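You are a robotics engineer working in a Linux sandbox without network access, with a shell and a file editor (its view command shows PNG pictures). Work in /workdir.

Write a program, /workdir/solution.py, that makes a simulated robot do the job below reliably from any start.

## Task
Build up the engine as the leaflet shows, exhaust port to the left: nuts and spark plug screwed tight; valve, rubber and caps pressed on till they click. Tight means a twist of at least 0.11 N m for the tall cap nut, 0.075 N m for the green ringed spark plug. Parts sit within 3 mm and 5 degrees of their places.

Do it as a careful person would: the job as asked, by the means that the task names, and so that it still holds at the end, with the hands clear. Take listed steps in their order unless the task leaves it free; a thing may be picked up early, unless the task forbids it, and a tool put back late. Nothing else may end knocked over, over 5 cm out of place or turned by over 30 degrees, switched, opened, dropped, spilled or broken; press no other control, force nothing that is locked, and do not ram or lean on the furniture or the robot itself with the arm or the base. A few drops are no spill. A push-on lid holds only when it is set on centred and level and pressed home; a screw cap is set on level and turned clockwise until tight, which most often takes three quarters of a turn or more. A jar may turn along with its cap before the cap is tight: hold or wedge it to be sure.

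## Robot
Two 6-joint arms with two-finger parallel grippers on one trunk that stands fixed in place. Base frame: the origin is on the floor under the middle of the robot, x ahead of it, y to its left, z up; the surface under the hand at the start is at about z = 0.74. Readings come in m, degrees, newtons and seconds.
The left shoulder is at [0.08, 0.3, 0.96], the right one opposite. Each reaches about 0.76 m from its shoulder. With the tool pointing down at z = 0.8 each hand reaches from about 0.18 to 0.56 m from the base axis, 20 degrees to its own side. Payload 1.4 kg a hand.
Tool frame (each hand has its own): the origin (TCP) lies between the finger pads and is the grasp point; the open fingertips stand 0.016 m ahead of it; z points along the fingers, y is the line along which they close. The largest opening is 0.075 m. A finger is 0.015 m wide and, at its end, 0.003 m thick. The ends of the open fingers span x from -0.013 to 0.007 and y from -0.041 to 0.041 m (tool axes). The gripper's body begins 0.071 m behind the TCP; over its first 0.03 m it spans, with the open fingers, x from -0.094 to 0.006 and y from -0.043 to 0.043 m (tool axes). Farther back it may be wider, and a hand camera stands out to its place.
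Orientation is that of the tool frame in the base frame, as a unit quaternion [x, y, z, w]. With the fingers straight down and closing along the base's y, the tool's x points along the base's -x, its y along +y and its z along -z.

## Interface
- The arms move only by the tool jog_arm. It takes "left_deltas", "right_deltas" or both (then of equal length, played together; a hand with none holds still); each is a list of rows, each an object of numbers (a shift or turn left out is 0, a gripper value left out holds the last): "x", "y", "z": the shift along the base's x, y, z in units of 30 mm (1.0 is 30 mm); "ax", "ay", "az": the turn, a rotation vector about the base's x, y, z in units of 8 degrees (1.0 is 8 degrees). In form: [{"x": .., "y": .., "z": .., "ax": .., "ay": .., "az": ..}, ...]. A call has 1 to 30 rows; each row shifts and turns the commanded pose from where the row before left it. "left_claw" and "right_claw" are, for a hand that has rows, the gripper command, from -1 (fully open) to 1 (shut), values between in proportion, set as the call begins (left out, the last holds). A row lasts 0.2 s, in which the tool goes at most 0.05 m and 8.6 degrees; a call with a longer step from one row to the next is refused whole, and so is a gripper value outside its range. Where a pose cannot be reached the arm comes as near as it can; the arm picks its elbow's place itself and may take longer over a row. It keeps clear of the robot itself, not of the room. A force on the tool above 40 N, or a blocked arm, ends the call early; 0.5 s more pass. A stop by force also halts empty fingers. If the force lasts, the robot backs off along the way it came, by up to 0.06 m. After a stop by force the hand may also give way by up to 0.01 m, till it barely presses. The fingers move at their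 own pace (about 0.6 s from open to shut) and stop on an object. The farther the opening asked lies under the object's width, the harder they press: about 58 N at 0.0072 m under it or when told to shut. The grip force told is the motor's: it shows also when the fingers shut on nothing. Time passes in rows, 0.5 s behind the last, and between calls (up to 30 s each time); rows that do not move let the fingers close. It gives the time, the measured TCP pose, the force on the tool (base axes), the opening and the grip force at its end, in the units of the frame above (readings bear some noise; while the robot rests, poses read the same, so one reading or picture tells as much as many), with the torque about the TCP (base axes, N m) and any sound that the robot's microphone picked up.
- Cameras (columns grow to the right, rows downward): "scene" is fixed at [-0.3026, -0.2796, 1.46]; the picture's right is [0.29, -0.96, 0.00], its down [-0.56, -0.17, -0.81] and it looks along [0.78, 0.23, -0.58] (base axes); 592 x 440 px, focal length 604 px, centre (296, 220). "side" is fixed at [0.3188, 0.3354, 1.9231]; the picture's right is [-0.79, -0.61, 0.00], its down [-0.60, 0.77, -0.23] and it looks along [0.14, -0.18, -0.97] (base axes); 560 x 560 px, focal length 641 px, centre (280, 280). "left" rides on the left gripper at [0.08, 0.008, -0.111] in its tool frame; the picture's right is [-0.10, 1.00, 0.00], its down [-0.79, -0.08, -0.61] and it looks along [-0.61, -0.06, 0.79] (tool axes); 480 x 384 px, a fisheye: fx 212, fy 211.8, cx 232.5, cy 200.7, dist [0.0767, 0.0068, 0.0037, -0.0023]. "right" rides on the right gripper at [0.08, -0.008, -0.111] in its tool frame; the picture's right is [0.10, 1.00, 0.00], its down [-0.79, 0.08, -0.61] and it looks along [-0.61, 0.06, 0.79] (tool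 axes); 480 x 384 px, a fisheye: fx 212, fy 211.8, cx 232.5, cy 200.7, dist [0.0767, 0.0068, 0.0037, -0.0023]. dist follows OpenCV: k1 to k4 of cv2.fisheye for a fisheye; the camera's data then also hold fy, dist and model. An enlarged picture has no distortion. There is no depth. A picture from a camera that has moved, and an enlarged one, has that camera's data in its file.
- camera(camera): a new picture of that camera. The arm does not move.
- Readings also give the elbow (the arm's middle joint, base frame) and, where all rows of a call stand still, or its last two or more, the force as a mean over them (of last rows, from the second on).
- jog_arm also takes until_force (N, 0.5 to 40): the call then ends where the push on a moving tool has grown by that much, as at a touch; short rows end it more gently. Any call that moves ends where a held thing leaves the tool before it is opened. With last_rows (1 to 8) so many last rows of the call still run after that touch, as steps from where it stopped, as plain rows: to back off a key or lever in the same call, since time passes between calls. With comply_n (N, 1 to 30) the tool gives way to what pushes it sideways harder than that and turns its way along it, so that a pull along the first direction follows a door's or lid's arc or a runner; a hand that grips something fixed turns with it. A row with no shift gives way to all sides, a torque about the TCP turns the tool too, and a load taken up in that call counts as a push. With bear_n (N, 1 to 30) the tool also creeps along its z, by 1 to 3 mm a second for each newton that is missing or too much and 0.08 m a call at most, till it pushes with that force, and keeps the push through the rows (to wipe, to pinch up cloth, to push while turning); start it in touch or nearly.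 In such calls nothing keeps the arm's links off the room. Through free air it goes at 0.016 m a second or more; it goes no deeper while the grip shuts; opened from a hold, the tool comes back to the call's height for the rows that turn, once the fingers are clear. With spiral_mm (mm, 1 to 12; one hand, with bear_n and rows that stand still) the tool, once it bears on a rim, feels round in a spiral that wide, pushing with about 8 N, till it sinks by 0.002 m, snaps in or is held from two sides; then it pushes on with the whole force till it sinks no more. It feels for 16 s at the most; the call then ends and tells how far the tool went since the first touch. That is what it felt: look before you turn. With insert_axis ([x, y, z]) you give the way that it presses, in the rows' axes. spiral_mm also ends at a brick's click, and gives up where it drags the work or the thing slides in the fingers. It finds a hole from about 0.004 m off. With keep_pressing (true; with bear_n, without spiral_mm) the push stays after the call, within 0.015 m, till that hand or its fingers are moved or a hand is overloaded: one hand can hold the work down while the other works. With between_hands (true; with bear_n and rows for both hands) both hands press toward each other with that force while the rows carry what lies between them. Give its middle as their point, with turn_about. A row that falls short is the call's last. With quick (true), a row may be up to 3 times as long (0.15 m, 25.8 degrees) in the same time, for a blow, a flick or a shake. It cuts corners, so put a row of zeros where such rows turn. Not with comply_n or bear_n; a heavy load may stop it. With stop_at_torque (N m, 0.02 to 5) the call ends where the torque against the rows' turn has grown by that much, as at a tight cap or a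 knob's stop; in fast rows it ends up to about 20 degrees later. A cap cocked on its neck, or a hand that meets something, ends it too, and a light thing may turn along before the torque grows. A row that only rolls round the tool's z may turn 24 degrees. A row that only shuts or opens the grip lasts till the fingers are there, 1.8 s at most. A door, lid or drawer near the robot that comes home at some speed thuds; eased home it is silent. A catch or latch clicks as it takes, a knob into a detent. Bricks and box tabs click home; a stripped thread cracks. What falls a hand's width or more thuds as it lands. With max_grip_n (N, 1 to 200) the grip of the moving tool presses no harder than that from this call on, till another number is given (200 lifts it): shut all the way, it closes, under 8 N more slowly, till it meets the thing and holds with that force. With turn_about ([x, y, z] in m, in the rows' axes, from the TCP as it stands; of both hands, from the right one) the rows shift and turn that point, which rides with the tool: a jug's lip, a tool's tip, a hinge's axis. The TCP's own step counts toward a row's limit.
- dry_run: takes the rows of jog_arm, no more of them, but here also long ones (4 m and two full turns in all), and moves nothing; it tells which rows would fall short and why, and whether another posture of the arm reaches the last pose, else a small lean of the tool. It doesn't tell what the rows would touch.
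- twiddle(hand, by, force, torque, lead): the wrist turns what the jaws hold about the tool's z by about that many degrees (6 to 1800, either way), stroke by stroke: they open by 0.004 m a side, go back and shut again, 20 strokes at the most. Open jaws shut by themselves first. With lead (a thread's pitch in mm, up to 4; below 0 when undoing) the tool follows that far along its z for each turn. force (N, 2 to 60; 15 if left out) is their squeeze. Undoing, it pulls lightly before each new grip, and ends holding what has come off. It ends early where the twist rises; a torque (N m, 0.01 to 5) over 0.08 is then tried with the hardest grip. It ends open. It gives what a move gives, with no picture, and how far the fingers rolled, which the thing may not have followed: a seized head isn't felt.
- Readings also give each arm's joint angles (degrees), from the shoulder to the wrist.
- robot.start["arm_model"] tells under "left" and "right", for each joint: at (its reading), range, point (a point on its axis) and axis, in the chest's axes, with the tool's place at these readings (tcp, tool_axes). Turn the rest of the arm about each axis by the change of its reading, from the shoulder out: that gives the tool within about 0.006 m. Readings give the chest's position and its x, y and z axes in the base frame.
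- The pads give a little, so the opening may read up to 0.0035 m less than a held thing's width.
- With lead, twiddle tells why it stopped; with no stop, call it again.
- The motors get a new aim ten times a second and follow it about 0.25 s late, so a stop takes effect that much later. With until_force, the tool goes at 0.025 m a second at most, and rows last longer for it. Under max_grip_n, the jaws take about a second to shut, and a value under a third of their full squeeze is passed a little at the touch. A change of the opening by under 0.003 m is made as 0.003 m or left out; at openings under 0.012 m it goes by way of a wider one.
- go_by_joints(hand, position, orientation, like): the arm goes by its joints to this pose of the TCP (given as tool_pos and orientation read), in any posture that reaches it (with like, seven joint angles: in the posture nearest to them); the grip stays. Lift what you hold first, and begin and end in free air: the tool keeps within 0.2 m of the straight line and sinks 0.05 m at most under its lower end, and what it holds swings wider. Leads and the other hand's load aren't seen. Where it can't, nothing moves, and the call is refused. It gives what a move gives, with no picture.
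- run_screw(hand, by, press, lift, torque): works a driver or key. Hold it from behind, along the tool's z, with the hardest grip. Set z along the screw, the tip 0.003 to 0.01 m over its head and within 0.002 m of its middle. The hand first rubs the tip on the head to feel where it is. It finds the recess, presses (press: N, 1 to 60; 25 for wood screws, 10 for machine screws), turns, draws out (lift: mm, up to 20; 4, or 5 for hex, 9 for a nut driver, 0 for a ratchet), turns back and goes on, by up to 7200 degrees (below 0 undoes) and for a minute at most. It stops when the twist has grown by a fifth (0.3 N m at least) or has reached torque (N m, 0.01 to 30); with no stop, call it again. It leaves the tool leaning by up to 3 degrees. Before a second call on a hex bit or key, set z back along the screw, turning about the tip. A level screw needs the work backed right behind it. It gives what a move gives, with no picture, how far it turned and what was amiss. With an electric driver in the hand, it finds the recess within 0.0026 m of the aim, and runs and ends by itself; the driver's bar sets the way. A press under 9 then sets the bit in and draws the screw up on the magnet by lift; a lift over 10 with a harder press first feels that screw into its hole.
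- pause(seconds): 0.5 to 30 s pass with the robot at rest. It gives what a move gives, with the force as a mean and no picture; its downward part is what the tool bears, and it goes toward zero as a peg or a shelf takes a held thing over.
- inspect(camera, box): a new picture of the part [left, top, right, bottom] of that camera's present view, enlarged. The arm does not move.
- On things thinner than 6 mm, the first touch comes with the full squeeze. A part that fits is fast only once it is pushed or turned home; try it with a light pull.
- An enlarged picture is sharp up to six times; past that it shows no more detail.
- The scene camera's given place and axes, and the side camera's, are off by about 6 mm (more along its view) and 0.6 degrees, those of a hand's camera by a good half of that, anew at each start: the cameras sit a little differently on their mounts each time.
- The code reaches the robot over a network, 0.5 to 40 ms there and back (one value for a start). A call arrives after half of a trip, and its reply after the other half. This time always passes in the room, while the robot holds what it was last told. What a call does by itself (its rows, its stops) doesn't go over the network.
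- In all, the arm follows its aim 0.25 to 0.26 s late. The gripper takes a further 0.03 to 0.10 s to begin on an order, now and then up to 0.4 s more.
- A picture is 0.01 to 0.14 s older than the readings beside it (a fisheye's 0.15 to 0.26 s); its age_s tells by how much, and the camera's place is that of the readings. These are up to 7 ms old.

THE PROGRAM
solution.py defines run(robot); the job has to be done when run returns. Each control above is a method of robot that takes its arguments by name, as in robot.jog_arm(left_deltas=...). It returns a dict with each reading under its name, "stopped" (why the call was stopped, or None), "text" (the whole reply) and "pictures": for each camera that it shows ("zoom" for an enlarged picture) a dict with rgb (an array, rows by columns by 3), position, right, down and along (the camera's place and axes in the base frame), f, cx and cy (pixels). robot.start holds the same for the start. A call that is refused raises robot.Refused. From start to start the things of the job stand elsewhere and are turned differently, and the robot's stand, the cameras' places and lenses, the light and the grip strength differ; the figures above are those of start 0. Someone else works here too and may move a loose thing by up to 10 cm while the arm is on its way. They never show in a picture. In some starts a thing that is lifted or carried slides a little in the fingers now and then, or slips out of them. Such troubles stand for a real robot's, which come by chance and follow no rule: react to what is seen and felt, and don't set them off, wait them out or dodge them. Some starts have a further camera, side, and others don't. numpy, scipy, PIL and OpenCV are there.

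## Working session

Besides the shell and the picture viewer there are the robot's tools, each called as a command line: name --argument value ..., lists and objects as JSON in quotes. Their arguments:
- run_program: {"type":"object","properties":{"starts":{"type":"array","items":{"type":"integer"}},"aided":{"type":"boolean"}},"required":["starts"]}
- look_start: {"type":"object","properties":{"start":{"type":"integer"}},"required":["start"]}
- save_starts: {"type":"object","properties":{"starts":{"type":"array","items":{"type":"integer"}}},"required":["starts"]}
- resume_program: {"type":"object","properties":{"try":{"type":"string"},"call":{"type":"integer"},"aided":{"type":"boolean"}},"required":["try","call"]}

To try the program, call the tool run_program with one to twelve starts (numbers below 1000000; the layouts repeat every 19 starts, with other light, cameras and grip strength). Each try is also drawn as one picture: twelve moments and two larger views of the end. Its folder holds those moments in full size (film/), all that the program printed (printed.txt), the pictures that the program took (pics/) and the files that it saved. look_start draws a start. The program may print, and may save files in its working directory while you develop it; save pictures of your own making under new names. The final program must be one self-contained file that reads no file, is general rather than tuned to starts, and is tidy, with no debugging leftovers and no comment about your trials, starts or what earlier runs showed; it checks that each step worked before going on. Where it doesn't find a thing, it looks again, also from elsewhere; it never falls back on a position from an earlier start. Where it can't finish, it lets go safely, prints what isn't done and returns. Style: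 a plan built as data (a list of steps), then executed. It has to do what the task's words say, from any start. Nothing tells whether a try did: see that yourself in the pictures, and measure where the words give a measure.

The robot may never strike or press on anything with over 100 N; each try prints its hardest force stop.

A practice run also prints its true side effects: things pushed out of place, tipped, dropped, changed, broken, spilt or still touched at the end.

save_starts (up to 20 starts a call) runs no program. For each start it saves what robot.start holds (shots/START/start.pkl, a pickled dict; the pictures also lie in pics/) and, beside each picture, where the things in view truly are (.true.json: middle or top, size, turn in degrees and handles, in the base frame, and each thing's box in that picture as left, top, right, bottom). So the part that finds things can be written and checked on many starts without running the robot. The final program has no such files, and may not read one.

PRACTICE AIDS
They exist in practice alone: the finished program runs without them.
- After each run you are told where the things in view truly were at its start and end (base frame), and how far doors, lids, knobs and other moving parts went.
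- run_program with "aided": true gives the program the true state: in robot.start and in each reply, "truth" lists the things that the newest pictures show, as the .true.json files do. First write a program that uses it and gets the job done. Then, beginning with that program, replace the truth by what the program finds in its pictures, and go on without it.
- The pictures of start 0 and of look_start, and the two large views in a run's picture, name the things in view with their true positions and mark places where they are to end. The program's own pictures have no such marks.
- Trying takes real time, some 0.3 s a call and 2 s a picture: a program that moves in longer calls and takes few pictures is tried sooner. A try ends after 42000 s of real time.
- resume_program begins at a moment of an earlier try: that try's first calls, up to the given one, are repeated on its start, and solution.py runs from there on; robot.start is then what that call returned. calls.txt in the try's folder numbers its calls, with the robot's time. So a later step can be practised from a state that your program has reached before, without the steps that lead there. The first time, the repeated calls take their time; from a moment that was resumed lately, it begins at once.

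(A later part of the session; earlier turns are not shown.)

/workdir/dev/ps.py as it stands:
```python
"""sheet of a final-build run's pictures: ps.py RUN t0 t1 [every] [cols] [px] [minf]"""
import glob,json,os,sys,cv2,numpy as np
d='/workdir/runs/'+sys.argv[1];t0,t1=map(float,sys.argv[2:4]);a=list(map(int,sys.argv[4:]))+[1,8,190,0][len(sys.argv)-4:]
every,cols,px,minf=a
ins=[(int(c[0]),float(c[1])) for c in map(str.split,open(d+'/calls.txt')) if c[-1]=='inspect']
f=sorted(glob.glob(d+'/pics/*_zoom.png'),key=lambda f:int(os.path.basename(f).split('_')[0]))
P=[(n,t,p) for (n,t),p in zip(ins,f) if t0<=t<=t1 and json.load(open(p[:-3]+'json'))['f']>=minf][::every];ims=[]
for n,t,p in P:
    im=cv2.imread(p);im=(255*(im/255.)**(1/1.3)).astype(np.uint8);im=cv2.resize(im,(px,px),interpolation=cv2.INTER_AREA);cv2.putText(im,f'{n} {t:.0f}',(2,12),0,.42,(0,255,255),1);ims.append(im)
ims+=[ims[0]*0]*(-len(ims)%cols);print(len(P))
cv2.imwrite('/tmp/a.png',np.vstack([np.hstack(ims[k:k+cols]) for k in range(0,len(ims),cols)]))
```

View /tmp/dow.png

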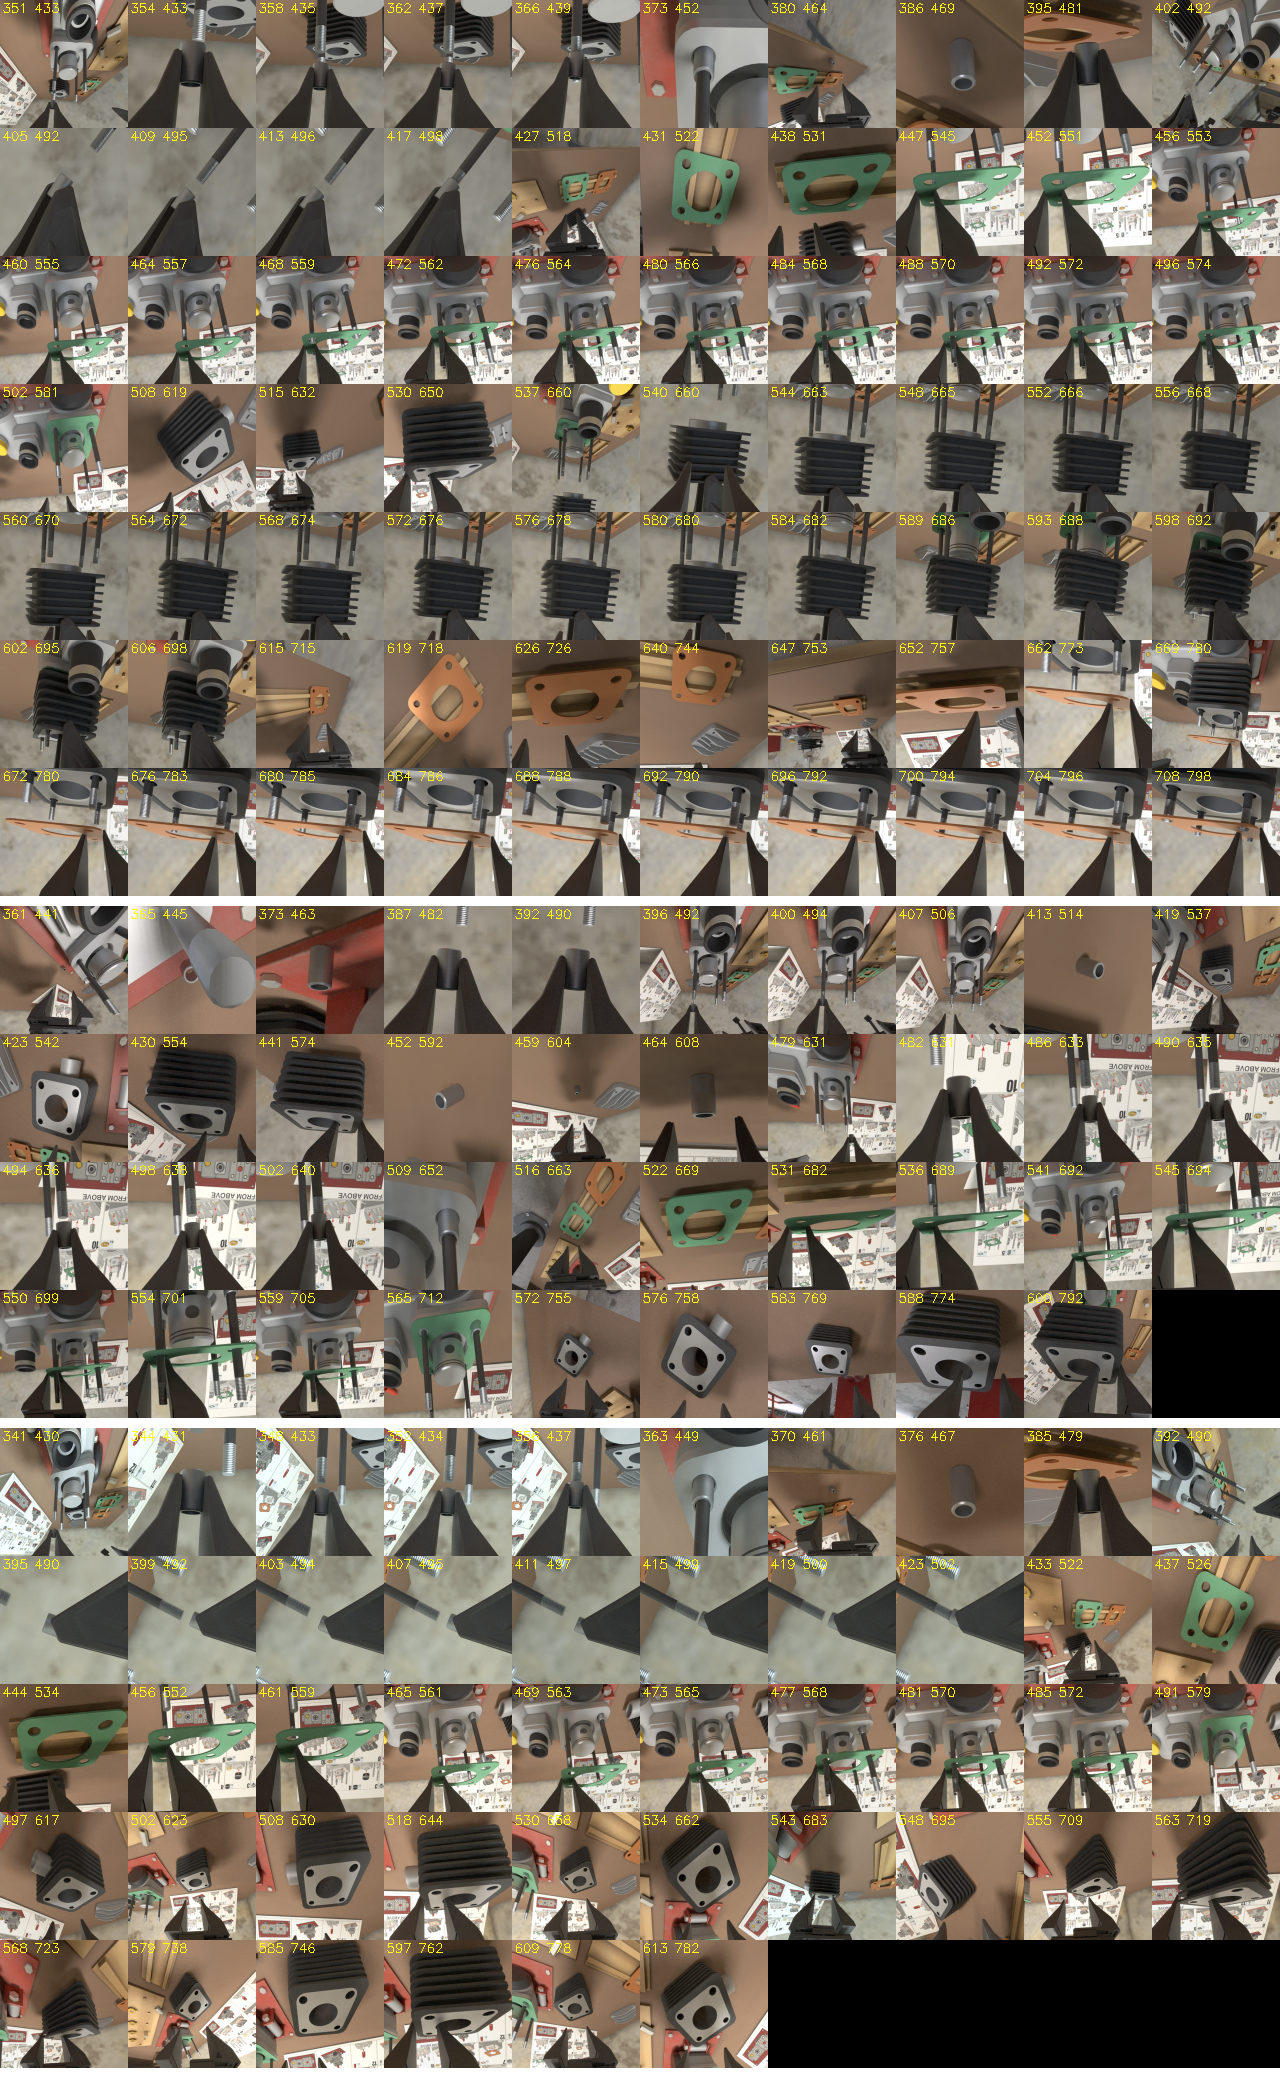

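View /tmp/w164.png

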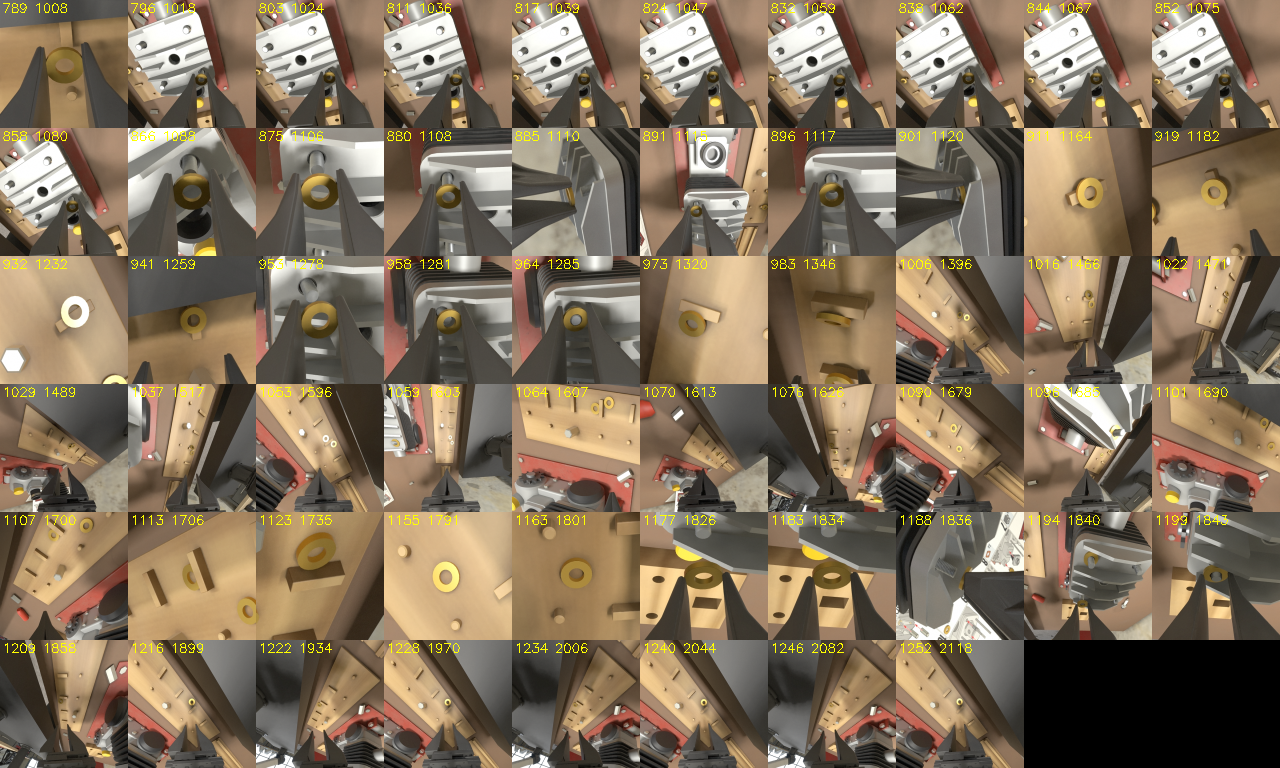

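```bash
cd /workdir; i=0; for a in "171 445 454" "171 500 512" "171 577 584" "177 496 510" "177 645 656" "177 708 716" "193 443 452" "193 504 516" "193 575 583"; do set -- $a; python3 dev/ps.py 091_start$1 $2 $3 1 40 310 0; cp /tmp/a.png /tmp/e$i.png; i=$((i+1)); done; python3 - <<'E'
import cv2,numpy as np
rows=[]
for r in range(3):
    row=[]
    for c in range(3):
        im=cv2.imread(f'/tmp/e{3*r+c}.png');t=[im[:310,k*310:(k+1)*310] for k in range(40)];t=[x for x in t if x.any()]
        row+=t[-1:] if c<2 else (t[-2:] if len(t)>1 else t*2)
    rows.append(np.hstack(row))
cv2.imwrite('/tmp/dow.png',np.vstack(rows))
E
```

```text
2
2
2
2
2
2
2
2
2
```

View /tmp/dow.png

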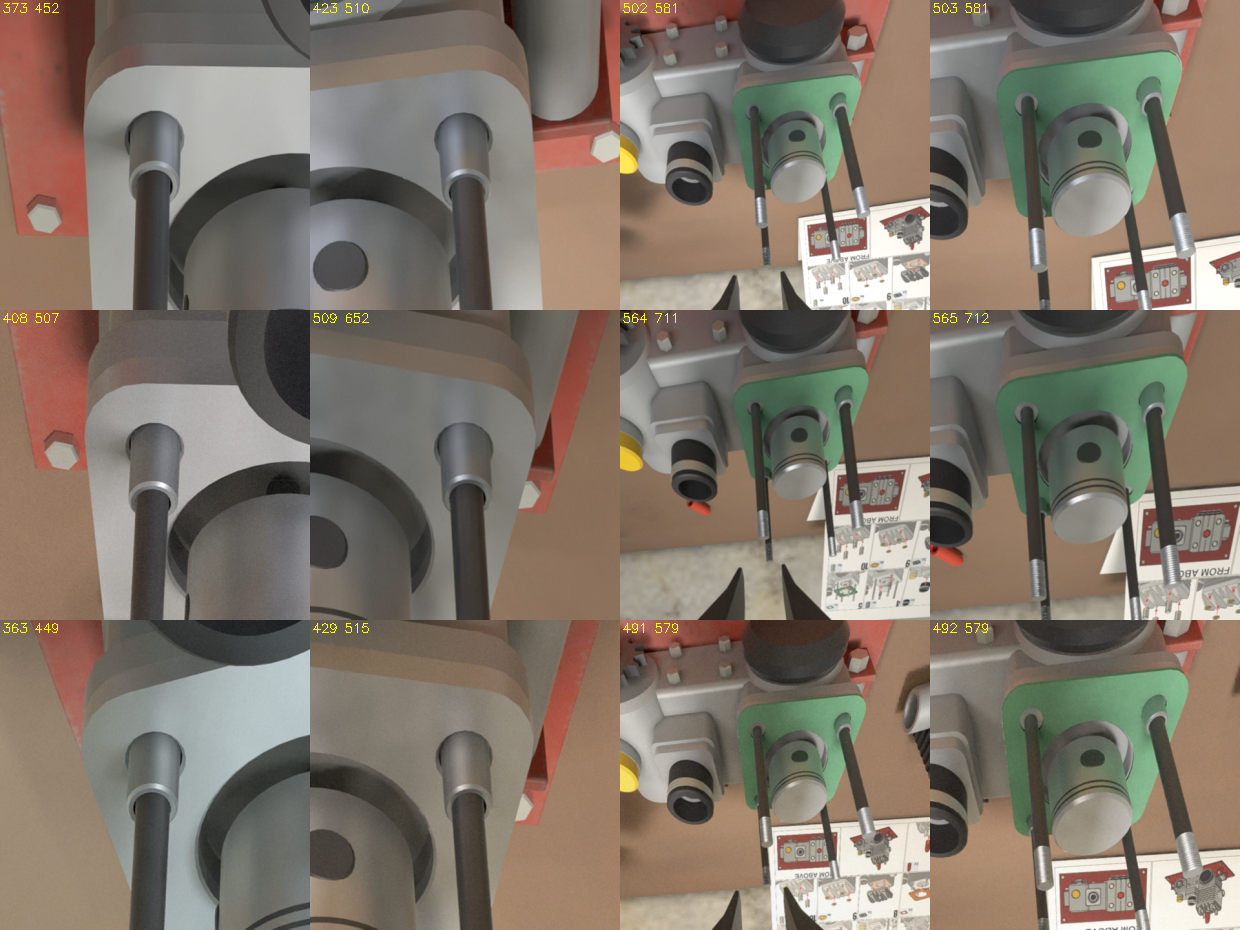

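```bash
cd /workdir; cmp solution.py bak/solution_091.py && echo "identical to the tested file"; grep -n "^import\|^from" solution.py; grep -nE "\bopen\(|imread|imwrite|np\.load|pickle|truth|trace\('|TODO|debug" solution.py; grep -niE "#.*(trial|layout|start [0-9]|earlier run)" solution.py; grep -n "print(" solution.py
```

```text
identical to the tested file
1:import collections
2:import functools
3:import itertools
4:import math
6:import cv2
7:import numpy as np
8:from scipy.spatial import ConvexHull
9:from scipy.spatial.transform import Rotation
3619:            print(f"{part.name}: {trouble}")
3758:                print(f"{name}: {trouble}")
3817:    print(f"Not done: {', '.join(left)}." if left else "The engine is built up.")
```

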